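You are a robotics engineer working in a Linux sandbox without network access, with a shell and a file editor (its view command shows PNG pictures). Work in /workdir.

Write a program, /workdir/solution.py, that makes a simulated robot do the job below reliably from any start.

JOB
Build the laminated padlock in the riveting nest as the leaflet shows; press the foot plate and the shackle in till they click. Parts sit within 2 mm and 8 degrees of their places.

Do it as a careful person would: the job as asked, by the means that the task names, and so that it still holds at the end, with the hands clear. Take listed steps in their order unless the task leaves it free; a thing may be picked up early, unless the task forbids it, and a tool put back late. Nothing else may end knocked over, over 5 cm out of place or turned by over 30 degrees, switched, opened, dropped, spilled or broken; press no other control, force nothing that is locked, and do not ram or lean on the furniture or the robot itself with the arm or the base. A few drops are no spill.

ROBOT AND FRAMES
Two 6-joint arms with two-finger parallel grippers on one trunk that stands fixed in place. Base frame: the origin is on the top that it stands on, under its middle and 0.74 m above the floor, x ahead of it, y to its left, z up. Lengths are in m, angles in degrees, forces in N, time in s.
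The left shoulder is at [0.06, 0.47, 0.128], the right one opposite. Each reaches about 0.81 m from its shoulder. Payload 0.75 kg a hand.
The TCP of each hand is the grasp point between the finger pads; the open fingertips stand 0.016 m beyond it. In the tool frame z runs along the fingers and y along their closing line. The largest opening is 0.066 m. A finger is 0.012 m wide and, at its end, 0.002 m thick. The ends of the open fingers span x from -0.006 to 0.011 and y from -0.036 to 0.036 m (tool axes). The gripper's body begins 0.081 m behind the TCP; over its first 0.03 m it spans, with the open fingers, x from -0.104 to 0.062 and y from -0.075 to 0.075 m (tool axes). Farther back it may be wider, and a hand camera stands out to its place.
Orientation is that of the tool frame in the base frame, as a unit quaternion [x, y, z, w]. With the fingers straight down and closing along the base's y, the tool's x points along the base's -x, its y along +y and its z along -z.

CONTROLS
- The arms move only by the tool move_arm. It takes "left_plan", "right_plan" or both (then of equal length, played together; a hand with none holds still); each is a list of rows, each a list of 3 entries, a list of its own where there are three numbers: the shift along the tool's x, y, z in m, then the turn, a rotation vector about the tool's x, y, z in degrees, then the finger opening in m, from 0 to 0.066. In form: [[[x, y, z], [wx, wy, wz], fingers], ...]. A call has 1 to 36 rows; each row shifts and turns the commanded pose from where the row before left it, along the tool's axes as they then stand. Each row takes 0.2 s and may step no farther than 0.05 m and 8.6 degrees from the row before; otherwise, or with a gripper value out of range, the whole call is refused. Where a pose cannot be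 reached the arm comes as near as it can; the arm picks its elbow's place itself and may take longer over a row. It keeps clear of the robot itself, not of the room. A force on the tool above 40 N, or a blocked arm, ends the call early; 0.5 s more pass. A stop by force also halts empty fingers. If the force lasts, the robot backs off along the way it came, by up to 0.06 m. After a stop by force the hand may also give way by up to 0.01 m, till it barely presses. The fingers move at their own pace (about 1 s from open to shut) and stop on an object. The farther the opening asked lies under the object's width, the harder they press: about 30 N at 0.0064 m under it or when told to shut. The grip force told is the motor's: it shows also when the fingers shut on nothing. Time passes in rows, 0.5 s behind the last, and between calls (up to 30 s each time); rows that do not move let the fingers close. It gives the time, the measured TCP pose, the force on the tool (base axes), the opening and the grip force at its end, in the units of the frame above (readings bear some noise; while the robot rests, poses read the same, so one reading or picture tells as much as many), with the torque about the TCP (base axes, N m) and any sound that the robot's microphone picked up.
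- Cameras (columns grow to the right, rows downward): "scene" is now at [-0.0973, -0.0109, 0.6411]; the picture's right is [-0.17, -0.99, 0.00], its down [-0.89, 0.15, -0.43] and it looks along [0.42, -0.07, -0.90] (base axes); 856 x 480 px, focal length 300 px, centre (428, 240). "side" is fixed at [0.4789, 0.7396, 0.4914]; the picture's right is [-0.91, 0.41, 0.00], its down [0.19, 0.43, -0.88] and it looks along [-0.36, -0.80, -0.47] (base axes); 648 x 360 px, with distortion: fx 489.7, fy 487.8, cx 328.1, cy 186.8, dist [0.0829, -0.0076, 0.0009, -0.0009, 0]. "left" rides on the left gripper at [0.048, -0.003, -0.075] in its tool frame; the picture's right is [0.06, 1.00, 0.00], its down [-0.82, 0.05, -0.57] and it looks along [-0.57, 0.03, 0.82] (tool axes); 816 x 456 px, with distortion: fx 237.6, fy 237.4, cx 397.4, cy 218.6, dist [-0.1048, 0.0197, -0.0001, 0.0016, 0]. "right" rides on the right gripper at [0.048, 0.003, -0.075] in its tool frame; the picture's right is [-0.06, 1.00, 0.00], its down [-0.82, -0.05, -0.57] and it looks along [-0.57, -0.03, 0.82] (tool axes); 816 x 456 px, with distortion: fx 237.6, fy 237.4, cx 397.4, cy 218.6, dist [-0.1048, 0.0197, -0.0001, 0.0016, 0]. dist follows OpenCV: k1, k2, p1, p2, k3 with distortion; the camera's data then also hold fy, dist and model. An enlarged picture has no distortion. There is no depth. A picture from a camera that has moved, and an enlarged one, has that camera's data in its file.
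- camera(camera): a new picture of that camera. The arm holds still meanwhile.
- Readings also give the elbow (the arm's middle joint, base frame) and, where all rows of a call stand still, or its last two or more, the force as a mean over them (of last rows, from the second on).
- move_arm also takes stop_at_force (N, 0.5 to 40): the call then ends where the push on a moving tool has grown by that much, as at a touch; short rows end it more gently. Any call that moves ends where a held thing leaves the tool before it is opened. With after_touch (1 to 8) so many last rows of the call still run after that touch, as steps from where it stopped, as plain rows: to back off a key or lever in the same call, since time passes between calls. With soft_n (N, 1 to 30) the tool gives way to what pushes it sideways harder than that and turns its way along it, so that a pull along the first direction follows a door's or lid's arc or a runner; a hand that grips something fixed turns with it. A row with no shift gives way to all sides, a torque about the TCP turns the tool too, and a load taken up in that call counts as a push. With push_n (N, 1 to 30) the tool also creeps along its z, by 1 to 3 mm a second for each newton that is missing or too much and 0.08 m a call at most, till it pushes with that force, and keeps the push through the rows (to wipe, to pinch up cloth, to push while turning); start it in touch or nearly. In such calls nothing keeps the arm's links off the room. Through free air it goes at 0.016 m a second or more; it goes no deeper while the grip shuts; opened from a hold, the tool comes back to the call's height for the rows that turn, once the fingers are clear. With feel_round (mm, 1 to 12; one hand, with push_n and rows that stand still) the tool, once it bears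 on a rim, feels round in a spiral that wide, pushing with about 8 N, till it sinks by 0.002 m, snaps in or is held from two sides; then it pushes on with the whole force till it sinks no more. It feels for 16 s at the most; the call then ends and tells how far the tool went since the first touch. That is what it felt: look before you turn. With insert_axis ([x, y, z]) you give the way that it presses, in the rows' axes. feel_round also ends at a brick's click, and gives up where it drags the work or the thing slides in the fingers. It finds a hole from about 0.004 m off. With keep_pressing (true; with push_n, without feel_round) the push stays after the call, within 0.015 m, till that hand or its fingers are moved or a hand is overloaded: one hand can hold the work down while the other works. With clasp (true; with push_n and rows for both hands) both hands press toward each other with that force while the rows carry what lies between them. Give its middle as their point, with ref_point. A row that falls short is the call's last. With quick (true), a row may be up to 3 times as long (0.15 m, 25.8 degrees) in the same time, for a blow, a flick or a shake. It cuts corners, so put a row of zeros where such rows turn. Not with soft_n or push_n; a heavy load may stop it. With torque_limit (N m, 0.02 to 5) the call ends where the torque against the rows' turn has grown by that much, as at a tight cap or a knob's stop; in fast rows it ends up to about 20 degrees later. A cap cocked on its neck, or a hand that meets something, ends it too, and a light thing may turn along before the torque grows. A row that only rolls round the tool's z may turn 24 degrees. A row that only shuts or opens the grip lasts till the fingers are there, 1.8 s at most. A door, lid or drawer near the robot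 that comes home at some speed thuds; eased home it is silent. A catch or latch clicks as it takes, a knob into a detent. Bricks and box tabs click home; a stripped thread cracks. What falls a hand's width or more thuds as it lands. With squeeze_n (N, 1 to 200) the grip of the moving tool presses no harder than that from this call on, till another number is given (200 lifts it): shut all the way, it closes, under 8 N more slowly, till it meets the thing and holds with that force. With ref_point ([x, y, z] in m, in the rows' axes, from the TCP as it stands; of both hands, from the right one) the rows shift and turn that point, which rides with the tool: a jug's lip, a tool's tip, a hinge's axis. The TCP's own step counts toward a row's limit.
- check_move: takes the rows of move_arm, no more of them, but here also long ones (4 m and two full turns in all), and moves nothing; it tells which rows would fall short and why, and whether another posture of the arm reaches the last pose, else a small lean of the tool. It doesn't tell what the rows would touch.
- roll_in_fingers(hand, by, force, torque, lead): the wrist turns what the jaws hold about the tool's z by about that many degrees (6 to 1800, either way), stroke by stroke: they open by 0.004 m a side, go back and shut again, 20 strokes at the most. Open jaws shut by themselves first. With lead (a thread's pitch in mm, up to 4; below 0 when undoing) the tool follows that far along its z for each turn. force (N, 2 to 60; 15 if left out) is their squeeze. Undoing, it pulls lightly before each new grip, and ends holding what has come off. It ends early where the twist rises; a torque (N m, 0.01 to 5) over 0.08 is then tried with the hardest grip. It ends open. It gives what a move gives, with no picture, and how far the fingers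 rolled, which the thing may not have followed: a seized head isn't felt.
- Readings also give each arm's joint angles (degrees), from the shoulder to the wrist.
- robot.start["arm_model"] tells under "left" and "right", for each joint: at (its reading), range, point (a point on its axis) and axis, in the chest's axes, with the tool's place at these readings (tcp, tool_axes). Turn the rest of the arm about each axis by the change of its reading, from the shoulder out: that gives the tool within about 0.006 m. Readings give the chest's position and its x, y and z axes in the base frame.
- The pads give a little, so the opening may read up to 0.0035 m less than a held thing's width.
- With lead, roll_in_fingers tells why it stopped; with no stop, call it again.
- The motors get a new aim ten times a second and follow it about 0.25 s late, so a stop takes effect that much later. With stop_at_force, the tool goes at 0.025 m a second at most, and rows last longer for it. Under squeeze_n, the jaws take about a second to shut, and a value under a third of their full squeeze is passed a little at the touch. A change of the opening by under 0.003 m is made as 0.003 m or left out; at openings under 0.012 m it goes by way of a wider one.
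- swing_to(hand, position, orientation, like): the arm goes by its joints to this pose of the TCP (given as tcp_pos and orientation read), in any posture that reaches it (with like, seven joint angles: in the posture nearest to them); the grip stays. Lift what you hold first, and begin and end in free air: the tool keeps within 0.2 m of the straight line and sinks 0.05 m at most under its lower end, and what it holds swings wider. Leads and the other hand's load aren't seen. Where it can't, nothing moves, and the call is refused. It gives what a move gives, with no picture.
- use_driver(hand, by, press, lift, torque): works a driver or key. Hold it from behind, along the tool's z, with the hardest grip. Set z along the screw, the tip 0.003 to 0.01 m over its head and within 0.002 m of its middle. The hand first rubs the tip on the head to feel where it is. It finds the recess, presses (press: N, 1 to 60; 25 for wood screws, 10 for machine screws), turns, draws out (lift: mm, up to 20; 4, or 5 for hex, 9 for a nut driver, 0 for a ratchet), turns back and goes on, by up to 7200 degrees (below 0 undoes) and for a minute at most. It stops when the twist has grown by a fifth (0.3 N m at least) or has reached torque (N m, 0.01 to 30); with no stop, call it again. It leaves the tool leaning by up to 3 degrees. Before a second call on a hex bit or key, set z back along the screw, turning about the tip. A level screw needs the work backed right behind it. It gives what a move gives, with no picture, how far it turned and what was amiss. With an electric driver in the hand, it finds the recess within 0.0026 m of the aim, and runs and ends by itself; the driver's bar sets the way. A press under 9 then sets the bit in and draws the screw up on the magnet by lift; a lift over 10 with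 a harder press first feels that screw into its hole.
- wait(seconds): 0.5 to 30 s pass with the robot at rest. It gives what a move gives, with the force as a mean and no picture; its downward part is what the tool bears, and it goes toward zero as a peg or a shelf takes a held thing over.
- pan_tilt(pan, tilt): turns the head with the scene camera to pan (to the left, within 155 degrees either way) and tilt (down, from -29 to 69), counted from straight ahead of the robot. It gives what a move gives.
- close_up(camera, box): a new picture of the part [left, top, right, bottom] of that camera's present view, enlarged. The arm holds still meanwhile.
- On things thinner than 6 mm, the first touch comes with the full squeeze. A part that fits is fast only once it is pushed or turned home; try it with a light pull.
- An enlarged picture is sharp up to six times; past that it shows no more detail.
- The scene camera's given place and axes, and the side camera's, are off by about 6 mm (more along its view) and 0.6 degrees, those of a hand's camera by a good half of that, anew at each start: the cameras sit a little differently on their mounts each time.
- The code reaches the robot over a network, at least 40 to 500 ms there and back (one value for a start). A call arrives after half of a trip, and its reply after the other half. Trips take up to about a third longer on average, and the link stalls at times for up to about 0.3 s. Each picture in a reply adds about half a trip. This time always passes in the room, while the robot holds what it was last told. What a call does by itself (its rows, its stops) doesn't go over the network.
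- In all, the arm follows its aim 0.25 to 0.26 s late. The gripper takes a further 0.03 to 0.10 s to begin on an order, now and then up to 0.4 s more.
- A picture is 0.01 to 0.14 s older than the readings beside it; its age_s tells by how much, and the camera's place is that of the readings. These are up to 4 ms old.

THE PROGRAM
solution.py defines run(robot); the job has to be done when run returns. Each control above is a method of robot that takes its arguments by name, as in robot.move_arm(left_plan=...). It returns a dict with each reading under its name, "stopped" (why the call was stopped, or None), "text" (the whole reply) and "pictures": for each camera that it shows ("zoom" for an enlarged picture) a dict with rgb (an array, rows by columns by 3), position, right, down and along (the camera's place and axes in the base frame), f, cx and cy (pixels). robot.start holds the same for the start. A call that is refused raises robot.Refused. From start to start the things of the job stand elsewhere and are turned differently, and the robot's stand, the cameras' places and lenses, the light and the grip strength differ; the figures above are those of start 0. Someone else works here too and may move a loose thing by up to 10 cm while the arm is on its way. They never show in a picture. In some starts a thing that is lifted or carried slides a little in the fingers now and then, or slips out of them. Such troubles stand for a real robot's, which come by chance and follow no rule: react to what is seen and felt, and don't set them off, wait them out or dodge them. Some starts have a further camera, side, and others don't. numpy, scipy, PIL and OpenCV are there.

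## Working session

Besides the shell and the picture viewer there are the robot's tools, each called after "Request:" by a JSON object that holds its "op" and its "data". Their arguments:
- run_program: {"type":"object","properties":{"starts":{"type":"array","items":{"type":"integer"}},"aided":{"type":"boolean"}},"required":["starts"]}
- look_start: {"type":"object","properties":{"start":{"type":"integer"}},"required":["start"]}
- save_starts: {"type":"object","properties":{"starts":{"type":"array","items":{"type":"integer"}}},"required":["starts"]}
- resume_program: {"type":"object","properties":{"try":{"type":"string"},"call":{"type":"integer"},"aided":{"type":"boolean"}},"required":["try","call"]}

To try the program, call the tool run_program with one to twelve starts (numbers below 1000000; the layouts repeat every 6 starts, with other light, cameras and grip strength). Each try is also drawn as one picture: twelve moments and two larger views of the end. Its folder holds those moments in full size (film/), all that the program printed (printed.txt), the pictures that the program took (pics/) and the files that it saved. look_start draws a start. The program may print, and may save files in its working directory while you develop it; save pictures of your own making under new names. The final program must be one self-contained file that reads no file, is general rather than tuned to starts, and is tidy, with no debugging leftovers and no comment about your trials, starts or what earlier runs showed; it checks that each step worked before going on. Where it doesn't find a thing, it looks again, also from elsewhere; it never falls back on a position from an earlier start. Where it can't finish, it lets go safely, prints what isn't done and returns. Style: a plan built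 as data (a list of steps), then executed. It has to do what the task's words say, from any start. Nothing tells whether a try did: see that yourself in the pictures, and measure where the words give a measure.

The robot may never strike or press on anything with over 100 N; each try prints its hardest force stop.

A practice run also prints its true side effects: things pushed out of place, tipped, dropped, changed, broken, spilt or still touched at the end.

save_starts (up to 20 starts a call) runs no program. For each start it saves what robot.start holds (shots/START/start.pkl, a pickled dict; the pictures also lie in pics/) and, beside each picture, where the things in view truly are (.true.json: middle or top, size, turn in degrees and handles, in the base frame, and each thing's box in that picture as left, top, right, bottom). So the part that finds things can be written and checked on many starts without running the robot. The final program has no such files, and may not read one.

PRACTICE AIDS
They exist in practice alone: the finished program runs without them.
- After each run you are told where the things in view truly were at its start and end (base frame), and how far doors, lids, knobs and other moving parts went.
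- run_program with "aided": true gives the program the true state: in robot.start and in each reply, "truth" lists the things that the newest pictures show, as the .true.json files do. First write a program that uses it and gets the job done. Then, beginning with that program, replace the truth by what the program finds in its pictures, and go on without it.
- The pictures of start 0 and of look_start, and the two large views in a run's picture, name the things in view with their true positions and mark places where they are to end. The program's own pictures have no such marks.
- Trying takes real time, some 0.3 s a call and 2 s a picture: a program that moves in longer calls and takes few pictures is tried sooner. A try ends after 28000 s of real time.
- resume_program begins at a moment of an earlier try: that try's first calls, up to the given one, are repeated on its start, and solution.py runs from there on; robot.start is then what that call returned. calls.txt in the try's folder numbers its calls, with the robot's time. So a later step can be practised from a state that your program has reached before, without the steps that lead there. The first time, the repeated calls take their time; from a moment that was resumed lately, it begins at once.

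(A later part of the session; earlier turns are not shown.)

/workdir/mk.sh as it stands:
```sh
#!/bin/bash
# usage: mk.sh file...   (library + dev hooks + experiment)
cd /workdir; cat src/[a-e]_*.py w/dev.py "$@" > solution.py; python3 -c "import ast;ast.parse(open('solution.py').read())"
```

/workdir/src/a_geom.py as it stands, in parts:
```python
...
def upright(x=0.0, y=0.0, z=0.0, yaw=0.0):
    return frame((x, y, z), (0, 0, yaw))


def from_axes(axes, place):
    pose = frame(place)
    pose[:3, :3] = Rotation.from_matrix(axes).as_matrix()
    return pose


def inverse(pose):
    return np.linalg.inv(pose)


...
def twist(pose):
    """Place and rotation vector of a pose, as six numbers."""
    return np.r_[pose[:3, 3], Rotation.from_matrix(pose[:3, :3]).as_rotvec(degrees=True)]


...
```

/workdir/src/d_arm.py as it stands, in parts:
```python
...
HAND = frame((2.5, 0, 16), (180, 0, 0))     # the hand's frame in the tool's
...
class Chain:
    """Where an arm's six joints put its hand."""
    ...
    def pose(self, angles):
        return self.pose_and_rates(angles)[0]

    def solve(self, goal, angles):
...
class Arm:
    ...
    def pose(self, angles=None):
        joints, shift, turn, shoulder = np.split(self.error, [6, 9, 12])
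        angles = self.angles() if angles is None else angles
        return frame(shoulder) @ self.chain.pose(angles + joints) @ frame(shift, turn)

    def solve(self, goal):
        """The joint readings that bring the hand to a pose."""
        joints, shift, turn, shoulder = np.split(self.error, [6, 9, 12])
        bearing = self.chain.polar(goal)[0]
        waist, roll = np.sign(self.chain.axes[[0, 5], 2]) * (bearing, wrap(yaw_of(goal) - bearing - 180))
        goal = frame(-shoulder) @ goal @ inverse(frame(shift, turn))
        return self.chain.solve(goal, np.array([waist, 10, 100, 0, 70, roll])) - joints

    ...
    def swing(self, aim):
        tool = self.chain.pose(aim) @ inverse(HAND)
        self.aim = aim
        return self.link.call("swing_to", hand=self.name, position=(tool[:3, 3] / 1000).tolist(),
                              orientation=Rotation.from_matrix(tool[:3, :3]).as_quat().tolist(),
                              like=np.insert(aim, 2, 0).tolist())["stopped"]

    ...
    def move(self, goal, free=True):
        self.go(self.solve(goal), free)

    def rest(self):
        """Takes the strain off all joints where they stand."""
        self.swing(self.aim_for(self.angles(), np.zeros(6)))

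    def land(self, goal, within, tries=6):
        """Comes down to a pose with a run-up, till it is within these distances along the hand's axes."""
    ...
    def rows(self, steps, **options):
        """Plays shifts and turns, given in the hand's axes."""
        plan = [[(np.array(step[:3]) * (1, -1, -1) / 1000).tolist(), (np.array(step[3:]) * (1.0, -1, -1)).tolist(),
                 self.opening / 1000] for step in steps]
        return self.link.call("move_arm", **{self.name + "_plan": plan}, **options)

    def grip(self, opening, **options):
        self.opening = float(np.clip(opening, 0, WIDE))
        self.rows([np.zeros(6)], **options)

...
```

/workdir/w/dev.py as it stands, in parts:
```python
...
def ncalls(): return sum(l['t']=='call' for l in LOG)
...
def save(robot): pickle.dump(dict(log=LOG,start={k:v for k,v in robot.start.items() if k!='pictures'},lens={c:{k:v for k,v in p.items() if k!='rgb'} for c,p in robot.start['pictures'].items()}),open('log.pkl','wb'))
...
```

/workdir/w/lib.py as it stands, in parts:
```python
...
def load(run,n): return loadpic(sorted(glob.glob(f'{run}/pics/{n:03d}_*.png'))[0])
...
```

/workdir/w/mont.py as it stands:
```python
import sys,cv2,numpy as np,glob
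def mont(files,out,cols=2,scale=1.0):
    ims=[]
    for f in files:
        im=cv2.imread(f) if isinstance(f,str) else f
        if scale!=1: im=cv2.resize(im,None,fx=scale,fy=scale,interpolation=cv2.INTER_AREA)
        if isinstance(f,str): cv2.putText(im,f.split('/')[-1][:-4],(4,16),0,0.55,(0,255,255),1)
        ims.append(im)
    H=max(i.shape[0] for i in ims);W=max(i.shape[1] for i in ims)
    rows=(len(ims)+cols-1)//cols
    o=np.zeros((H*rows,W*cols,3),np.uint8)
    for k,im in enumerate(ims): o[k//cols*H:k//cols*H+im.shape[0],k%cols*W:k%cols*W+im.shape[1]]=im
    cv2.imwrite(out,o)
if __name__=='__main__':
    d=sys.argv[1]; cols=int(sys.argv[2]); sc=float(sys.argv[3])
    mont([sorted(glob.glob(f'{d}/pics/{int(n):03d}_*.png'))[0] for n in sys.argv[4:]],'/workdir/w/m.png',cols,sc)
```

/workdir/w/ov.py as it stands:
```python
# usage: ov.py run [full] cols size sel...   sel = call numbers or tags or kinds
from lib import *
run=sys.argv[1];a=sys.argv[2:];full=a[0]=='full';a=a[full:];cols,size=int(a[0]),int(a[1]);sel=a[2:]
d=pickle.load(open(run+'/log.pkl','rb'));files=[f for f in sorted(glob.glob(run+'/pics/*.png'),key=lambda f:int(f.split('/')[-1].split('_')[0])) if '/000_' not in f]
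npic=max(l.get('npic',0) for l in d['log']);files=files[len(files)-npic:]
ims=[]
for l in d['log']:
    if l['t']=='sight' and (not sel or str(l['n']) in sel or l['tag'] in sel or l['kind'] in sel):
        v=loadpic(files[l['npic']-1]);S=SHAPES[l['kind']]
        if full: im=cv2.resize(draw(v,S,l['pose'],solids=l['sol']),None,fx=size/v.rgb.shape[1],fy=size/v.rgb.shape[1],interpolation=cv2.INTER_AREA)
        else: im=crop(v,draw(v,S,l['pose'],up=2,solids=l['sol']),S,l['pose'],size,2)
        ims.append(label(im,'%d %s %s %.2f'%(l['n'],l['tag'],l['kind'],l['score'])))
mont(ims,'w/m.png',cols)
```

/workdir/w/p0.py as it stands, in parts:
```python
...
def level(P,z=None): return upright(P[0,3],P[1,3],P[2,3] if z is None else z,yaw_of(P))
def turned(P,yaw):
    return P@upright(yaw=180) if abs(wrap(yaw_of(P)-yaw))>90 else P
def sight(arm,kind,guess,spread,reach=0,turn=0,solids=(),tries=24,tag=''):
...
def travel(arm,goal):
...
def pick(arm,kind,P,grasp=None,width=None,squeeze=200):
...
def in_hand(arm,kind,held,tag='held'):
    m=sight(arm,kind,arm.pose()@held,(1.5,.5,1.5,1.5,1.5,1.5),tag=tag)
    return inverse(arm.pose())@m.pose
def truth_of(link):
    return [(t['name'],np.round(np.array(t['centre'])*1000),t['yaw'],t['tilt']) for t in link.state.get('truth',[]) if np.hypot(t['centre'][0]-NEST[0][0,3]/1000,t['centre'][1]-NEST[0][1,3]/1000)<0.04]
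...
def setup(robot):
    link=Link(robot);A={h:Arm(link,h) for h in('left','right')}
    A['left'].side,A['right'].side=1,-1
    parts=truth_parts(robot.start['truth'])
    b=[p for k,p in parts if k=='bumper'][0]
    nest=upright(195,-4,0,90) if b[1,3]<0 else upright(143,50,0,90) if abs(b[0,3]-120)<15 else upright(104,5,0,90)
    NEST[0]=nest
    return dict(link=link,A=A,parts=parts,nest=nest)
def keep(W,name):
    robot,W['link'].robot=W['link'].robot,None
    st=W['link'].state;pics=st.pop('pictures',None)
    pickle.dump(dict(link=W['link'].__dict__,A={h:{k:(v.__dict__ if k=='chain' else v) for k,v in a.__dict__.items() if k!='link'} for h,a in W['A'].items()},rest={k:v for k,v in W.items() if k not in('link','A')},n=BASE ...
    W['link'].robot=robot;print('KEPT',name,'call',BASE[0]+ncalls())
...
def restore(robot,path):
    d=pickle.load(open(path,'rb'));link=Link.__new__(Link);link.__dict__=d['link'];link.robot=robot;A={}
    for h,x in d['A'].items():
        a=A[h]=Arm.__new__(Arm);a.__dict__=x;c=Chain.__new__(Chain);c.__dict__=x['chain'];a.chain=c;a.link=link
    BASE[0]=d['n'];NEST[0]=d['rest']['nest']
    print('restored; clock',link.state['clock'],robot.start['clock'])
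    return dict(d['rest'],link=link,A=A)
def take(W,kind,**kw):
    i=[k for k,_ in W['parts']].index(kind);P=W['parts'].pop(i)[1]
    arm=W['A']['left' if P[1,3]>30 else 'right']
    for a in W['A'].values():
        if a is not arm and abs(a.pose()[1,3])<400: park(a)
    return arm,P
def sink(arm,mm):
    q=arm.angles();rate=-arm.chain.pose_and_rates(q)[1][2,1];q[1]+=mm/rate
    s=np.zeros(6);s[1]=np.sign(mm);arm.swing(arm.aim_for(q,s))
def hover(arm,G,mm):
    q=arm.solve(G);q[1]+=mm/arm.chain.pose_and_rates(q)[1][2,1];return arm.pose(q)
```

Request:
{"op": "resume_program", "data": {"try": "runs/018_start0", "call": 56, "aided": true}}

```text
start 0: the program ran to its end; ended at 147 s after 73 calls; force stops 0; side effects: pad foot is still touched; picture: runs/019_start0/film.png
truly, at the start (base frame, m): padlock bumper middle [0.198, 0.227, 0.006], turned 78.0 degrees; bore plate middle [0.025, -0.305, 0.02], turned 175.0 degrees; bore plate middle [0.034, -0.244, 0.02], turned 170.0 degrees; bore plate middle [0.043, -0.182, 0.02], turned 173.0 degrees; bore plate middle [0.052, -0.121, 0.02], turned 169.0 degrees; latch plate middle [0.26, -0.254, 0.02], turned -167.0 degrees; latch plate middle [0.25, -0.193, 0.02], turned -172.0 degrees; latch plate middle [0.24, -0.132, 0.02], turned -169.0 degrees; shackle plate middle [0.229, -0.071, 0.02], turned -173.0 degrees; shackle plate middle [0.219, -0.01, 0.02], turned -167.0 degrees; padlock core middle [0.198, 0.064, 0.011], turned 108.0 degrees; padlock cam middle [0.106, 0.221, 0.006], turned 103.0 degrees; locking dog middle [0.159, 0.305, 0.006], turned 73.0 degrees; locking dog middle [0.028, 0.297, 0.006], turned 61.0 degrees; riveted foot plate middle [0.304, 0.237, 0.022], turned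 111.0 degrees; padlock shackle middle [0.025, 0.144, 0.043], turned 77.0 degrees
truly, at the end (base frame, m): padlock bumper middle [0.105, 0.005, 0.02], turned 90.0 degrees; bore plate middle [0.025, -0.305, 0.02], turned 175.0 degrees; bore plate middle [0.034, -0.244, 0.02], turned 170.0 degrees; bore plate middle [0.043, -0.182, 0.02], turned 173.0 degrees; bore plate middle [0.052, -0.121, 0.02], turned 169.0 degrees; latch plate middle [0.26, -0.254, 0.02], turned -167.0 degrees; latch plate middle [0.25, -0.193, 0.02], turned -172.0 degrees; latch plate middle [0.24, -0.132, 0.02], turned -169.0 degrees; shackle plate middle [0.229, -0.071, 0.02], turned -173.0 degrees; shackle plate middle [0.219, -0.01, 0.02], turned -167.0 degrees; padlock core middle [0.198, 0.064, 0.011], turned 108.0 degrees; padlock cam middle [0.106, 0.221, 0.006], turned 103.0 degrees; locking dog middle [0.159, 0.305, 0.006], turned 73.0 degrees; locking dog middle [0.028, 0.297, 0.006], turned 61.0 degrees; riveted foot plate middle [0.105, 0.005, 0.054], turned 90.0 degrees; padlock shackle middle [0.025, 0.144, 0.043], turned 77.0 degrees
restored; clock 69.9 70.2
  2 target bumper 0.94 [ 0.2  -0.17  0.53  0.41  0.06 -0.09]
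  5 far foot plate 0.89 [-0.75  3.15 -1.2   0.41  0.34 -0.22]
  7 near foot plate 0.85 [ 0.69  0.05 -0.75  0.34  0.29  0.17]
  landed True [ 0.26  0.37 -0.36 -0.15 -0.11 -0.16]
  gripped 57.3 30.0 [ 0.33  1.03 -0.85 -0.05 -0.15 -0.01]
  16 held foot plate 0.84 [ 1.   -0.08 -0.37  0.49  0.46  0.2 ]
held [ 0.35 -0.04  0.47 -0.19  0.77  0.22]
KEPT foothold call 72
land 1.5 0 False [ 1.65 -0.35 13.56  0.15  0.1   0.18]
   sunk [ 1.42  0.07 11.32  0.32 -0.1   0.18]
  30 held foot plate 0.80 [0.01 0.03 0.03 0.05 0.01 0.01]
land 0 1.2 True [-0.2   1.47 13.83 -0.1   0.19 -0.06]
   sunk [-0.86  1.51 11.59 -0.    0.32 -0.09]
  37 held foot plate 0.84 [0.   0.07 0.05 0.15 0.05 0.02]
land 0.9 0 True [ 0.66 -0.15 13.36  0.13  0.21 -0.07]
   sunk [ 1.38  0.3  10.27  0.23 -0.24 -0.08]
  46 held foot plate 0.84 [0.01 0.07 0.08 0.18 0.04 0.01]
land 0 -0.8 True [-0.59 -0.7  13.64 -0.08  0.06  0.07]
   sunk [-1.17 -0.66 11.54 -0.09  0.18  0.04]
  51 held foot plate 0.83 [-0.08  0.27  0.13  0.63  0.23  0.05]
land 0.6 0 True [ 0.15  0.25 13.36  0.13  0.21 -0.06]
   sunk [-0.39  0.32  9.96  0.18 -0.01 -0.08]
  58 held foot plate 0.83 [-0.1   0.28  0.14  0.65  0.28  0.06]
land 0 0.5 True [-0.53  0.47 13.25  0.1   0.35  0.29]
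   sunk [ 0.19  0.47  8.8   0.1  -0.12  0.27]
  67 held foot plate 0.82 [-0.08  0.26  0.24  0.71  0.22  0.04]
land 0 0 True [-0.33 -0.06 13.32  0.24  0.23 -0.06]
   sunk [ 1.12  0.27  6.77  0.3  -0.57  0.02]
  72 held foot plate 0.83 [-0.15  0.4   0.05  0.84  0.35  0.07]
[('padlock bumper', array([105.,   5.,  20.]), 90.0, 0), ('riveted foot plate', array([105.,   5.,  54.]), 90.0, 0)]
```

```bash
cd /workdir && cat > w/jt.py <<'E'
from lib import *
run=sys.argv[1];lo,hi=int(sys.argv[2]),int(sys.argv[3]);h=sys.argv[4]
d=pickle.load(open(run+'/log.pkl','rb'))
st=pickle.load(open(glob.glob('runs/018_start0/state_cal.pkl')[0],'rb')) if 'arm_model' not in d['start'] else None
ch=Chain(d['start']['arm_model'][h],np.array(d['start']['chest position'])) if st is None else None
if ch is None: ch=Chain.__new__(Chain);ch.__dict__=st['A'][h]['chain']
n=0;q0=None
for l in d['log']:
    if l['t']=='call':
        n+=1;r=l['r']
        if h+'_tcp_pos' not in r: continue
        q=ch.solve(from_axes(Rotation.from_quat(r[h+'_orientation']).as_matrix(),1000*np.array(r[h+'_tcp_pos']))@HAND,np.array(r[h+'_joint angles'])[Chain.JOINTS])
        if lo<=n<=hi and l['control']!='close_up':
            aim=np.array(l['kw']['like'])[Chain.JOINTS] if 'like' in l['kw'] and l['kw']['hand']==h else None
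            print(n,l['control'][:5],'dq',q-q0,'q-aim',q-aim if aim is not None else '','F',r[h+'_ft_force'])
        q0=q
E
python3 w/jt.py runs/019_start0 8 73 left; python3 w/ov.py runs/019_start0 full 2 800 16 46 67 72
```

```text
8 move_ dq [ 0.    0.04  0.04  0.   -0.08 -0.01] q-aim  F [1.2, 0.1, 3.9]
9 swing dq [  1.13   2.03   1.91  -1.8   -4.03 -65.68] q-aim [-0.08  0.18 -0.15 -0.06  0.31  0.39] F [0.9, -0.7, 3.5]
10 swing dq [-0.63  1.05  1.64  1.47 -2.78 -1.91] q-aim [ 0.17  0.03  0.11 -0.26  0.03  0.22] F [0.0, -1.0, 4.6]
11 swing dq [-0.05  0.03  0.08  0.14 -0.06 -0.14] q-aim [-0.02  0.74  0.61  0.02 -0.2  -0.09] F [-1.0, 0.6, -2.0]
12 move_ dq [ 0.06 -0.02  0.01 -0.19  0.05  0.33] q-aim  F [-2.1, 2.6, -0.1]
13 swing dq [ -0.1   -9.13 -11.13   0.2   20.33  -0.35] q-aim [ 0.15  1.39  0.93 -0.18 -0.22  0.04] F [0.6, -0.5, -6.6]
14 swing dq [ 40.97  24.35 -33.02   0.27   8.7   19.96] q-aim [ 0.06  0.14  1.33  0.11 -0.45 -0.18] F [-1.9, 11.8, -3.9]
15 swing dq [-0.2   2.85  6.8  -0.14 -9.6   0.02] q-aim [ 0.14  0.31 -0.05  0.05  0.24  0.04] F [-0.7, -1.3, 3.1]
17 swing dq [ 0.84 -0.21  0.68 -2.03 -0.33  2.  ] q-aim [-0.13  2.06  0.09  0.15  0.06 -0.04] F [1.5, -15.5, -0.7]
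18 swing dq [-0.49  1.01  1.36  1.14 -2.44 -1.72] q-aim [ 0.12  0.19  0.17 -0.26  0.12  0.17] F [-0.2, -1.6, 2.4]
19 swing dq [ 0.6  -1.06 -1.74 -1.28  2.78  1.3 ] q-aim [-0.12  2.    0.93  0.12 -0.18 -0.38] F [0.5, -1.0, -5.8]
20 swing dq [-0.52  1.21  1.48  1.17 -2.54 -1.18] q-aim [ 0.19  0.31 -0.04 -0.43  0.35  0.17] F [-0.6, -2.2, 2.8]
21 swing dq [ 0.52 -1.29 -1.23 -1.07  2.23  1.6 ] q-aim [-0.13  2.04  0.96  0.21 -0.32 -0.15] F [0.0, -2.3, -6.8]
22 swing dq [-0.44  1.29  1.16  1.05 -2.28 -1.52] q-aim [ 0.27  0.38 -0.19 -0.55  0.39  0.31] F [0.1, -1.4, 2.4]
23 swing dq [ 0.43 -1.52 -0.8  -1.05  2.14  1.49] q-aim [-0.15  1.89  1.27  0.27 -0.51 -0.06] F [1.1, -0.3, -6.1]
24 swing dq [-0.52  1.29  1.15  1.4  -2.41 -1.73] q-aim [ 0.18  0.17  0.12 -0.31  0.15  0.18] F [0.6, -1.4, 3.1]
25 swing dq [ 0.61 -0.99 -1.84 -1.6   3.18  1.43] q-aim [-0.08  2.05  0.84  0.2   0.06 -0.3 ] F [0.6, -1.0, -6.4]
26 swing dq [-0.7   1.19  1.71  1.63 -3.03 -1.28] q-aim [ 0.1   0.3   0.01 -0.18  0.29  0.21] F [-0.1, -1.9, 2.5]
27 swing dq [ 0.7  -1.35 -1.38 -1.69  2.4   1.39] q-aim [-0.08  2.01  0.93  0.14 -0.23 -0.31] F [0.0, -0.8, -7.6]
28 swing dq [-0.75  1.29  1.33  1.69 -2.29 -1.43] q-aim [ 0.03  0.27 -0.   -0.09  0.37  0.17] F [-0.1, -1.5, 2.7]
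29 swing dq [-0.02  0.36 -0.13  0.15 -0.01 -0.08] q-aim [-0.    0.01  0.32  0.19  0.08 -0.14] F [-1.1, 9.6, 4.4]
31 swing dq [ 0.01 -0.06 -1.03 -0.26  1.23 -0.06] q-aim [-0.25  2.25  0.77  0.27  0.02 -0.21] F [0.6, -1.9, -7.1]
32 swing dq [ 0.8  -1.24 -0.72 -1.29  1.57  1.79] q-aim [-0.21  2.11  0.78  0.38  0.06 -0.31] F [0.3, -1.9, -7.2]
33 swing dq [-0.43  1.37  1.23  0.91 -2.52 -1.46] q-aim [ 0.18  0.45 -0.24 -0.43  0.6   0.19] F [-1.0, -1.6, 3.5]
34 swing dq [ 0.52 -1.46 -1.04 -1.08  2.1   1.59] q-aim [-0.17  2.11  0.89  0.26 -0.16 -0.19] F [0.4, 0.2, -7.1]
35 swing dq [-0.5   1.24  1.31  1.31 -2.3  -1.55] q-aim [ 0.2   0.34 -0.14 -0.42  0.51  0.27] F [0.6, -1.6, 2.2]
36 swing dq [-0.05  0.18  0.15  0.12 -0.46 -0.12] q-aim [-0.05 -0.08  0.51  0.04 -0.26 -0.1 ] F [-0.5, 2.9, 4.2]
38 swing dq [-0.26 -0.28 -0.71  0.14  1.45 -0.22] q-aim [ 0.06  2.14  0.94  0.09 -0.07 -0.1 ] F [0.0, -1.1, -6.9]
39 swing dq [ 0.66 -1.36 -0.45 -1.45  1.21  1.81] q-aim [-0.16  2.02  0.97  0.36 -0.29 -0.02] F [1.0, -1.1, -7.4]
40 swing dq [-0.57  1.36  1.29  1.42 -2.5  -1.91] q-aim [ 0.15  0.32 -0.06 -0.22  0.27  0.07] F [0.4, -2.4, 3.0]
41 swing dq [ 0.46 -1.28 -1.33 -1.63  2.73  1.75] q-aim [-0.27  2.04  0.97  0.27 -0.24 -0.09] F [0.4, -1.5, -6.7]
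42 swing dq [-0.44  1.3   1.45  1.52 -2.75 -1.48] q-aim [ 0.17  0.33  0.12 -0.24  0.12  0.2 ] F [-0.7, 0.7, 2.4]
43 swing dq [ 0.64 -1.26 -1.56 -1.66  2.72  1.36] q-aim [-0.09  2.08  0.94  0.09 -0.29 -0.18] F [0.4, -0.7, -6.0]
44 swing dq [-0.77  1.25  1.4   1.78 -2.55 -1.63] q-aim [ 0.05  0.32  0.1  -0.14  0.14 -0.05] F [0.0, 0.4, 1.8]
45 swing dq [ 0.02  0.42 -0.07  0.06  0.1  -0.01] q-aim [-0.01  0.13  0.45  0.06  0.02 -0.11] F [-1.2, 3.1, 3.7]
47 swing dq [ 0.13 -0.38 -0.87 -0.28  1.26  0.43] q-aim [-0.12  2.16  0.88  0.13 -0.06  0.  ] F [0.8, -0.9, -7.0]
48 swing dq [ 0.46 -1.05 -0.88 -1.29  1.59  0.98] q-aim [-0.16  2.16  0.78  0.23 -0.02 -0.43] F [-0.3, -1.0, -6.0]
49 swing dq [-0.55  1.32  1.25  1.27 -2.55 -1.12] q-aim [ 0.17  0.47 -0.16 -0.26  0.43  0.12] F [0.0, -1.6, 3.0]
50 swing dq [ 0.01  0.16  0.16 -0.   -0.43 -0.01] q-aim [-0.   -0.02  0.53 -0.02 -0.28 -0.14] F [-0.4, 3.0, 5.9]
52 swing dq [ 0.01 -0.51 -0.51  0.12  1.23  0.05] q-aim [-0.04  2.18  0.79  0.02  0.02 -0.02] F [-0.2, -1.7, -5.8]
53 swing dq [ 0.48 -1.15 -0.7  -1.18  1.47  1.55] q-aim [-0.29  2.21  0.67  0.46  0.01 -0.18] F [-0.1, 0.0, -6.4]
54 swing dq [-0.37  1.06  1.66  1.03 -2.78 -1.47] q-aim [ 0.21  0.25  0.07 -0.3   0.17  0.28] F [0.5, -1.7, 2.9]
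55 swing dq [ 0.52 -1.24 -1.36 -1.4   2.6   1.25] q-aim [-0.18  2.02  0.99  0.24 -0.17 -0.26] F [0.3, -0.5, -6.8]
56 swing dq [-0.65  1.45  1.19  1.67 -2.42 -1.58] q-aim [ 0.08  0.29  0.05 -0.13  0.17  0.05] F [0.2, -1.7, 3.4]
57 swing dq [-0.    0.51 -0.15  0.04 -0.13 -0.03] q-aim [-0.04  0.18  0.34  0.1  -0.11 -0.12] F [1.5, -0.5, 3.7]
59 swing dq [ 0.04 -0.56 -0.67 -0.28  1.24  0.34] q-aim [-0.19  2.14  0.86  0.22 -0.1  -0.12] F [0.1, -1.1, -6.1]
60 swing dq [ 0.64 -0.95 -0.99 -1.16  1.67  1.12] q-aim [-0.21  2.27  0.62  0.46  0.04 -0.56] F [0.5, -1.4, -6.5]
61 swing dq [-0.5   0.95  1.7   1.01 -2.84 -1.11] q-aim [ 0.19  0.19  0.09 -0.38  0.06  0.14] F [-0.3, -2.0, 2.4]
62 swing dq [ 0.49 -1.17 -1.48 -1.15  2.72  1.61] q-aim [-0.23  2.17  0.77  0.38  0.01 -0.25] F [0.5, -0.6, -6.8]
63 swing dq [-0.57  1.36  1.44  1.45 -2.43 -1.91] q-aim [ 0.11  0.29  0.08 -0.25  0.26 -0.05] F [0.4, -2.6, 2.8]
64 swing dq [ 0.74 -1.39 -1.43 -1.72  2.26  2.04] q-aim [-0.07  2.15  0.71  0.13 -0.09 -0.01] F [-0.7, -0.3, -7.4]
65 swing dq [-0.8   1.28  1.54  1.8  -2.62 -1.67] q-aim [ 0.06  0.21  0.19 -0.18 -0.04  0.26] F [0.0, -0.5, 3.9]
66 swing dq [ 0.02  0.54  0.02 -0.05 -0.09  0.01] q-aim [-0.02  0.15  0.47 -0.04 -0.13  0.07] F [-0.7, 1.1, 2.0]
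68 swing dq [ 0.02 -0.84 -0.4  -0.08  0.91 -0.35] q-aim [-0.01  2.    1.09  0.02 -0.48  0.11] F [0.4, -0.8, -6.4]
69 swing dq [ 0.65 -1.02 -0.87 -1.52  1.78  1.47] q-aim [-0.1   2.05  0.98  0.14 -0.25 -0.21] F [0.6, -2.1, -7.8]
70 swing dq [-0.81  1.39  1.13  1.78 -2.42 -1.66] q-aim [-0.02  0.21  0.23  0.03 -0.06 -0.11] F [0.7, -1.8, 2.5]
71 swing dq [ 0.03  0.8   0.01 -0.01 -0.01  0.11] q-aim [-0.02  0.39  0.57  0.08 -0.14 -0.02] F [-1.3, 8.5, -1.2]
73 swing dq [ 0.27 -1.07 -0.54 -0.59  1.07  0.46] q-aim [-0.02  2.05  0.97 -0.1  -0.17  0.05] F [0.6, -1.4, -6.6]
```

View /workdir/w/m.png

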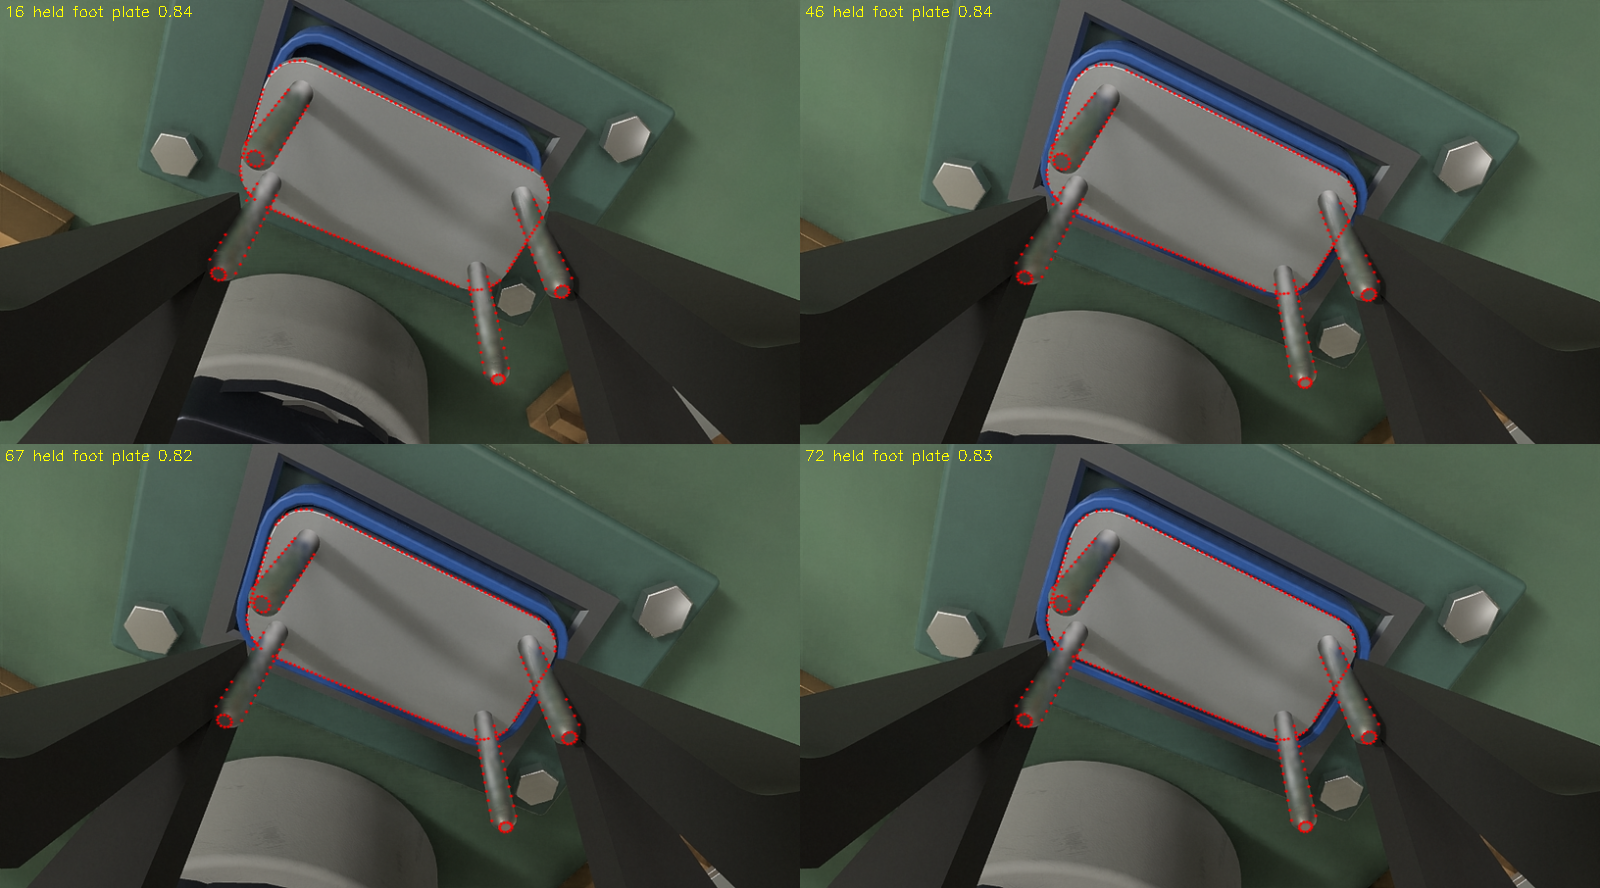

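```bash
cd /workdir && cat >> w/p0.py <<'E'
def rel(arm,B,held): return twist(inverse(B)@arm.pose()@held)
def enter(arm,B,rimz,held,within,depth=4,tries=6,gapz=1.5):
    for k in range(tries):
        G=B@upright(z=rimz)@inverse(held)
        ok=arm.land(hover(arm,G,gapz),(within,within,.8),4);a=rel(arm,B,held)
        sink(arm,gapz+depth);b=rel(arm,B,held);print('  enter',ncalls(),ok,a,b)
        if b[2]<rimz-1.5: return True
    return False
def release(arm,w):
    arm.rest();arm.grip(w)
E
cat > w/e15.py <<'E'
def run(robot):
    W=restore(robot,'/workdir/runs/018_start0/state_bumper.pkl');A=W['A']
    try:
        arm,P=take(W,'foot plate');N=turned(W['nest'],90*arm.side)
        D=upright(0,0,22,-68.2)
        arm.move(N@upright(z=40)@D)
        B=level(sight(arm,'bumper',N@upright(z=14),(2,2,2,1,1,1),4,0,tag='target').pose)
        held=pick(arm,'foot plate',P,D,58.2)
        travel(arm,B@D);arm.move(B@upright(z=30)@D)
        held=in_hand(arm,'foot plate',held)
        enter(arm,B,12,held,.4)
        arm.move(B@upright(z=2)@inverse(held),False);print(rel(arm,B,held))
        for n in(8,16,25):
            r=arm.rows([np.zeros(6)]*5,push_n=n);print(n,rel(arm,B,held),r['text'][:700])
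            if W['link'].clicks: break
        release(arm,66)
        arm.move(B@upright(z=50)@D);arm.move(B@upright(z=45))
        F=sight(arm,'foot plate',B@upright(z=2),(2,2,3,1,1,1),3,0,tag='placed').pose
        print(truth_of(W['link']))
        keep(W,'foot')
        z=19
        for i in range(2):
            arm,P=take(W,'bore plate');N=turned(W['nest'],90*arm.side)
            if i==0:
                travel(arm,N);arm.move(N@upright(z=60))
                F=level(sight(arm,'foot plate',N@upright(z=16),(2,2,3,1,1,1),3,0,tag='target').pose)
            held=pick(arm,'bore plate',P)
            travel(arm,F);arm.move(F@upright(z=62))
            held=in_hand(arm,'bore plate',held);print('held',twist(held))
            enter(arm,F,43,held,.6,5)
            for zz in(25,11):
                arm.move(F@upright(z=zz)@inverse(held),False);print(zz,rel(arm,F,held))
            release(arm,50)
            arm.move(F@upright(z=50));arm.grip(66)
            sight(arm,'bore plate',F@upright(z=3+4*i),(1,1,4,2,2,1),tag='placed')
            print(truth_of(W['link']))
        keep(W,'bore2')
    finally: save(robot)
E
./mk.sh w/p0.py w/e15.py
```

```text
(no output)
```

Request:
{"op": "resume_program", "data": {"try": "runs/018_start0", "call": 56, "aided": true}}

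```text
start 0: the program crashed; ended at 124 s after 42 calls; force stops 0; side effects: none; picture: runs/020_start0/film.png
truly, at the start (base frame, m): padlock bumper middle [0.198, 0.227, 0.006], turned 78.0 degrees; bore plate middle [0.025, -0.305, 0.02], turned 175.0 degrees; bore plate middle [0.034, -0.244, 0.02], turned 170.0 degrees; bore plate middle [0.043, -0.182, 0.02], turned 173.0 degrees; bore plate middle [0.052, -0.121, 0.02], turned 169.0 degrees; latch plate middle [0.26, -0.254, 0.02], turned -167.0 degrees; latch plate middle [0.25, -0.193, 0.02], turned -172.0 degrees; latch plate middle [0.24, -0.132, 0.02], turned -169.0 degrees; shackle plate middle [0.229, -0.071, 0.02], turned -173.0 degrees; shackle plate middle [0.219, -0.01, 0.02], turned -167.0 degrees; padlock core middle [0.198, 0.064, 0.011], turned 108.0 degrees; padlock cam middle [0.106, 0.221, 0.006], turned 103.0 degrees; locking dog middle [0.159, 0.305, 0.006], turned 73.0 degrees; locking dog middle [0.028, 0.297, 0.006], turned 61.0 degrees; riveted foot plate middle [0.304, 0.237, 0.022], turned 111.0 degrees; padlock shackle middle [0.025, 0.144, 0.043], turned 77.0 degrees
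truly, at the end (base frame, m): padlock bumper middle [0.105, 0.005, 0.02], turned 90.0 degrees; bore plate middle [0.025, -0.305, 0.02], turned 175.0 degrees; bore plate middle [0.034, -0.244, 0.02], turned 170.0 degrees; bore plate middle [0.043, -0.182, 0.02], turned 173.0 degrees; bore plate middle [0.052, -0.121, 0.02], turned 169.0 degrees; latch plate middle [0.26, -0.254, 0.02], turned -167.0 degrees; latch plate middle [0.25, -0.193, 0.02], turned -172.0 degrees; latch plate middle [0.24, -0.132, 0.02], turned -169.0 degrees; shackle plate middle [0.229, -0.071, 0.02], turned -173.0 degrees; shackle plate middle [0.219, -0.01, 0.02], turned -167.0 degrees; padlock core middle [0.198, 0.064, 0.011], turned 108.0 degrees; padlock cam middle [0.106, 0.221, 0.006], turned 103.0 degrees; locking dog middle [0.159, 0.305, 0.006], turned 73.0 degrees; locking dog middle [0.028, 0.297, 0.006], turned 61.0 degrees; riveted foot plate middle [0.105, 0.005, 0.038], turned 90.0 degrees; padlock shackle middle [0.025, 0.144, 0.043], turned 77.0 degrees
 angles: [83.7, 27.4, 0.0, 86.2, 4.6, 66.1, -69.9]
left_elbow: [0.0811, 0.28, 0.367]
right_tcp_pos: [0.3027, -0.4646, 0.2181]
right_orientation: [0.024, 0.999, 0.03, 0.003]
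right_ft_force: [7.4, 0.3, 4.1]
right_mean force: [6.92, 0.07, 3.9]
right_ft_torque: [0.09, 0.22, 0.04]
right_opening: 0.0659
right_grip_force: 0.1
right_joint angles: [-1.5, -22.3, 0.0, 114.3, 3.4, 87.6, 1.2]
right_elbow: [0.0011, -0.4681, 0.428]
left joints allow
  32 placed foot plate 0.83 [-1.1  -0.31  0.11  0.2   0.4   0.15]
[('padlock bumper', array([105.,   5.,  20.]), 90.0, 0), ('riveted foot plate', array([105.,   5.,  38.]), 90.0, 0)]
KEPT foot call 88
  37 target foot plate 0.86 [-0.33  0.21  0.49 -0.09  0.42  0.04]
  41 far bore plate 0.95 [ 1.92 -0.28 -0.17 -0.   -0.42 -0.37]
Traceback (most recent call last):
  File "solution.py", line 737, in run
    held=pick(arm,'bore plate',P)
  File "solution.py", line 653, in pick
    arm.move(Q@upright(z=max(SHAPES[kind].size[2]+12,25)))
    ~~~~~~~~^^^^^^^^^^^^^^^^^^^^^^^^^^^^^^^^^^^^^^^^^^^^^^
  File "solution.py", line 537, in move
    self.go(self.solve(goal), free)
    ~~~~~~~^^^^^^^^^^^^^^^^^^^^^^^^
  File "solution.py", line 588, in go
    _go(self,angles,free)
    ~~~^^^^^^^^^^^^^^^^^^
  File "solution.py", line 531, in go
    stopped = self.swing(self.aim_for(angles, sense))
  File "solution.py", line 523, in swing
    return self.link.call("swing_to", hand=self.name, position=(tool[:3, 3] / 1000).tolist(),
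           ~~~~~~~~~~~~~~^^^^^^^^^^^^^^^^^^^^^^^^^^^^^^^^^^^^^^^^^^^^^^^^^^^^^^^^^^^^^^^^^^^^
  File "solution.py", line 578, in call
    r=_call(self,control,**kw)
  File "solution.py", line 392, in call
    reply = getattr(self.robot, control)(**arguments)
Refused: it found no way there; nothing moved
```

```bash
cd /workdir && cut -c1-250 runs/020_start0/printed.txt | grep -v '^right_\|^left_[etof]' | head -40; python3 - <<'E'
import pickle
d=pickle.load(open('/workdir/runs/020_start0/log.pkl','rb'))
for l in d['log']:
    if l['t']=='call' and l['text'] and 'push_n' in l['kw']: t=l['text'];k=list(l['r'])
print(t[650:1500]);print(k)
print([l['kw'] for l in d['log'] if l['t']=='call'][-3:])
E
```

```text
restored; clock 69.9 70.2
  2 target bumper 0.94 [ 0.29 -0.15  0.42  0.45  0.02 -0.06]
  5 far foot plate 0.90 [-0.45  3.22 -1.33  0.47  0.28 -0.25]
  7 near foot plate 0.87 [ 0.64  0.09 -0.79  0.38  0.22  0.23]
  landed True [-0.05  0.04  0.27 -0.19 -0.11 -0.02]
  gripped 57.3 30.0 [-0.06  0.04  0.07 -0.19 -0.11 -0.03]
  16 held foot plate 0.84 [-0.07  0.01 -0.22  0.5   0.46  0.19]
  enter 23 True [-0.13 -0.04 13.58 -0.14  0.4  -0.1 ] [ 1.45  0.07  7.73 -0.09 -0.29 -0.13]
[ 0.08 -0.04  3.59  0.03 -0.27 -0.06]
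8 [-0.68 -0.22  3.19 -0.01 -0.04  0.06] clock: 100.2
left_mean force: [0.02, 0.83, 10.04]
left_grip_force: 30.0
left_joint angles: [83.7, 26.8, 0.0, 84.9, 4.4, 68.4, -69.9]
left joints allo
16 [-0.66  0.01  1.88 -0.02  0.07  0.04] clock: 102.0
left_mean force: [-0.06, 1.97, 16.96]
left_grip_force: 30.2
left_joint angles: [83.6, 26.8, 0.0, 85.1, 4.5, 68.0, -69.9]
left joints al
25 [-0.71  0.82 -8.15  0.13  0.21  0.01] clock: 103.8
left_mean force: [-0.28, 4.49, 19.73]
left_grip_force: 29.8
left_joint angles: [83.7, 27.4, 0.0, 86.2, 4.6, 66.1, -69.9]
left joints allow
  32 placed foot plate 0.83 [-1.1  -0.31  0.11  0.2   0.4   0.15]
[('padlock bumper', array([105.,   5.,  20.]), 90.0, 0), ('riveted foot plate', array([105.,   5.,  38.]), 90.0, 0)]
KEPT foot call 88
  37 target foot plate 0.86 [-0.33  0.21  0.49 -0.09  0.42  0.04]
  41 far bore plate 0.95 [ 1.92 -0.28 -0.17 -0.   -0.42 -0.37]
Traceback (most recent call last):
  File "solution.py", line 737, in run
    held=pick(arm,'bore plate',P)
  File "solution.py", line 653, in pick
    arm.move(Q@upright(z=max(SHAPES[kind].size[2]+12,25)))
    ~~~~~~~~^^^^^^^^^^^^^^^^^^^^^^^^^^^^^^^^^^^^^^^^^^^^^^
  File "solution.py", line 537, in move
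_elbow: [0.0011, -0.4681, 0.428]
left joints allow a turn about the tool's z of: [0.0, -240.0]
chest position: [0.0, -0.0001, 0.1281]
chest axes: [[1.0, 0.0, 0.0001], [0.0, 1.0, 0.0], [-0.0001, 0.0, 1.0]]
head pan, tilt: [-9.8, 64.7]
heard: snap
['stopped', 'clock', 'left_tcp_pos', 'left_orientation', 'left_ft_force', 'left_mean force', 'left_ft_torque', 'left_opening', 'left_grip_force', 'left_joint angles', 'left_elbow', 'right_tcp_pos', 'right_orientation', 'right_ft_force', 'right_mean force', 'right_ft_torque', 'right_opening', 'right_grip_force', 'right_joint angles', 'right_elbow', "left joints allow a turn about the tool's z of", 'chest position', 'chest axes', 'head pan, tilt', 'heard']
[{'hand': 'right', 'position': [0.12917002409086045, -0.14969848228841473, 0.14970899243920674], 'orientation': [-0.18435823040245838, 0.9823643567156888, 0.02492757411478612, -0.01873311469555671], 'like': [75.89897151128709, -4.931575297874342, 0.0, 111.02422721254285, 3.3388441835523555, 72.26097641679904, 53.623017242999744]}, {'hand': 'right', 'position': [0.010086561682434419, -0.30948998530339755, 0.14335328241921716], 'orientation': [0.07324625841692774, 0.9968947200603021, -0.0026378789379162553, -0.028791393480021934], 'like': [103.4043955485057, -35.93929668589816, 0.0, 138.11750461130296, 3.362044103960332, 77.11335135836582, 111.03425262125539]}, {'camera': 'right', 'box': [258.0579787551257, 50.21021978119231, 527.1848600587982, 200.45896946606473]}]
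```

View /workdir/runs/020_start0/film.png

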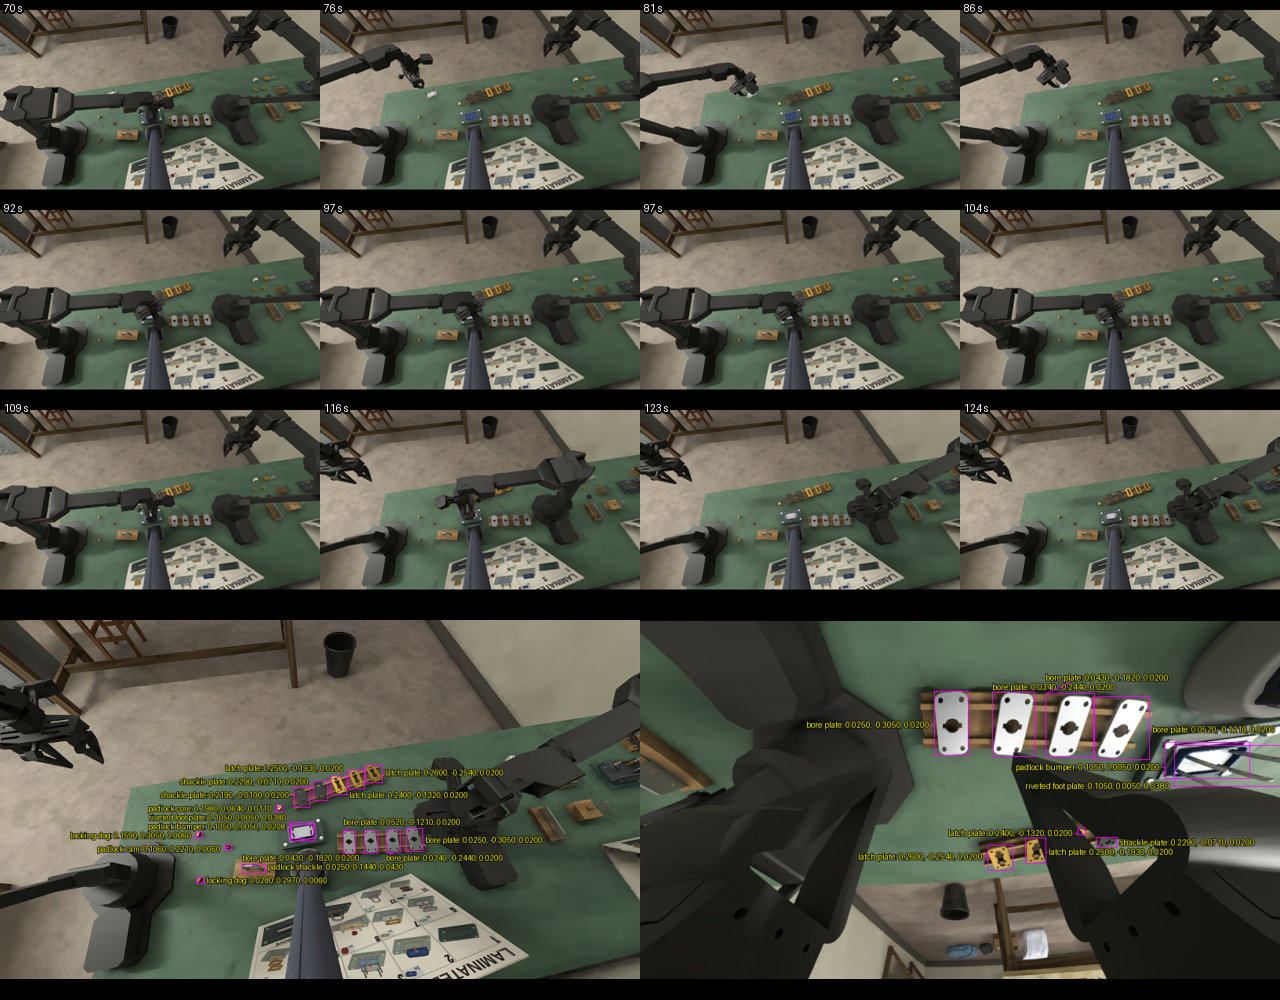

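```bash
cd /workdir && cat > w/e16.py <<'E'
def probe(arm,G):
    tool=arm.chain.pose(arm.aim)@inverse(HAND);rows=[]
    for T in(G@upright(z=100),G):
        T=T@inverse(HAND);s=twist(inverse(tool)@T);tool=T
        rows.append([(s[:3]/1000).tolist(),s[3:].tolist(),0.05])
    return arm.link.robot.check_move(**{arm.name+'_plan':rows})
def run(robot):
    W=setup(robot);A=W['A'];a=A['right']
    a.swing(a.solve(upright(60,-220,150,-90)))
    seen=set()
    for bearing in(100,45):
      for r in(180,160,140,120):
        out=[]
        for rel in(-135,-90,-45,0,45,90,135):
            G=upright(60+r*np.cos(np.radians(bearing)),-470+r*np.sin(np.radians(bearing)),10,bearing+180+rel)
            t=probe(a,G)['text']
            key=''.join(c for c in t if not c.isdigit())
            if key not in seen: seen.add(key);print('   NEW',bearing,r,rel,t[:500])
            import re
            out.append('ok' if len(t)<120 and 'short' not in t else (re.findall(r'[0-9.]+ m',t)+['?'])[0])
        print(bearing,r,out)
E
./mk.sh w/p0.py w/e16.py
```

```text
(no output)
```

Request:
{"op": "run_program", "data": {"starts": [0], "aided": true}}

```text
start 0: the program ran to its end; ended at 18 s after 57 calls; force stops 0; side effects: none; picture: runs/021_start0/film.png
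truly, at the start (base frame, m): padlock bumper middle [0.198, 0.227, 0.006], turned 78.0 degrees; bore plate middle [0.025, -0.305, 0.02], turned 175.0 degrees; bore plate middle [0.034, -0.244, 0.02], turned 170.0 degrees; bore plate middle [0.043, -0.182, 0.02], turned 173.0 degrees; bore plate middle [0.052, -0.121, 0.02], turned 169.0 degrees; latch plate middle [0.26, -0.254, 0.02], turned -167.0 degrees; latch plate middle [0.25, -0.193, 0.02], turned -172.0 degrees; latch plate middle [0.24, -0.132, 0.02], turned -169.0 degrees; shackle plate middle [0.229, -0.071, 0.02], turned -173.0 degrees; shackle plate middle [0.219, -0.01, 0.02], turned -167.0 degrees; padlock core middle [0.198, 0.064, 0.011], turned 108.0 degrees; padlock cam middle [0.106, 0.221, 0.006], turned 103.0 degrees; locking dog middle [0.159, 0.305, 0.006], turned 73.0 degrees; locking dog middle [0.028, 0.297, 0.006], turned 61.0 degrees; riveted foot plate middle [0.304, 0.237, 0.022], turned 111.0 degrees; padlock shackle middle [0.025, 0.144, 0.043], turned 77.0 degrees
truly, at the end (base frame, m): padlock bumper middle [0.198, 0.227, 0.006], turned 78.0 degrees; bore plate middle [0.025, -0.305, 0.02], turned 175.0 degrees; bore plate middle [0.034, -0.244, 0.02], turned 170.0 degrees; bore plate middle [0.043, -0.182, 0.02], turned 173.0 degrees; bore plate middle [0.052, -0.121, 0.02], turned 169.0 degrees; latch plate middle [0.26, -0.254, 0.02], turned -167.0 degrees; latch plate middle [0.25, -0.193, 0.02], turned -172.0 degrees; latch plate middle [0.24, -0.132, 0.02], turned -169.0 degrees; shackle plate middle [0.229, -0.071, 0.02], turned -173.0 degrees; shackle plate middle [0.219, -0.01, 0.02], turned -167.0 degrees; padlock core middle [0.198, 0.064, 0.011], turned 108.0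 degrees; padlock cam middle [0.106, 0.221, 0.006], turned 103.0 degrees; locking dog middle [0.159, 0.305, 0.006], turned 73.0 degrees; locking dog middle [0.028, 0.297, 0.006], turned 61.0 degrees; riveted foot plate middle [0.304, 0.237, 0.022], turned 111.0 degrees; padlock shackle middle [0.025, 0.144, 0.043], turned 77.0 degrees
   NEW 100 180 -135 every row is in reach
100 180 ['ok', 'ok', 'ok', 'ok', 'ok', 'ok', 'ok']
   NEW 100 160 -135 right hand would fall short: row 2 (row 2: the arm would meet the robot's body; short by 0.038 m and 0.0 degrees; no clear posture reaches the last pose from here; it does with the tool turned by [-15.0, -3.0, 0.0] degrees about the base axes)
100 160 ['0.038 m', '0.055 m', '0.024 m', 'ok', '0.033 m', '0.054 m', '0.033 m']
   NEW 100 140 -135 right hand would fall short: row 2 (row 2: the arm would meet the robot's body; short by 0.076 m and 0.0 degrees; no clear posture reaches the last pose from here)
100 140 ['0.076 m', '0.081 m', '0.073 m', 'ok', '0.081 m', '0.081 m', '0.065 m']
100 120 ['0.077 m', '0.081 m', '0.083 m', '0.056 m', '0.081 m', '0.081 m', '0.08 m']
45 180 ['ok', 'ok', 'ok', 'ok', 'ok', 'ok', 'ok']
   NEW 45 160 -135 right hand would fall short: row 2 (row 2: the arm would meet the robot's body; short by 0.033 m and 0.0 degrees; no clear posture reaches the last pose from here; it does with the tool turned by [-15.0, 0.0, 0.0] degrees about the base axes)
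45 160 ['0.033 m', '0.051 m', '0.036 m', 'ok', '0.031 m', '0.059 m', '0.043 m']
45 140 ['0.073 m', '0.074 m', '0.076 m', 'ok', '0.077 m', '0.077 m', '0.076 m']
45 120 ['0.075 m', '0.074 m', '0.076 m', '0.075 m', '0.078 m', '0.077 m', '0.076 m']
```

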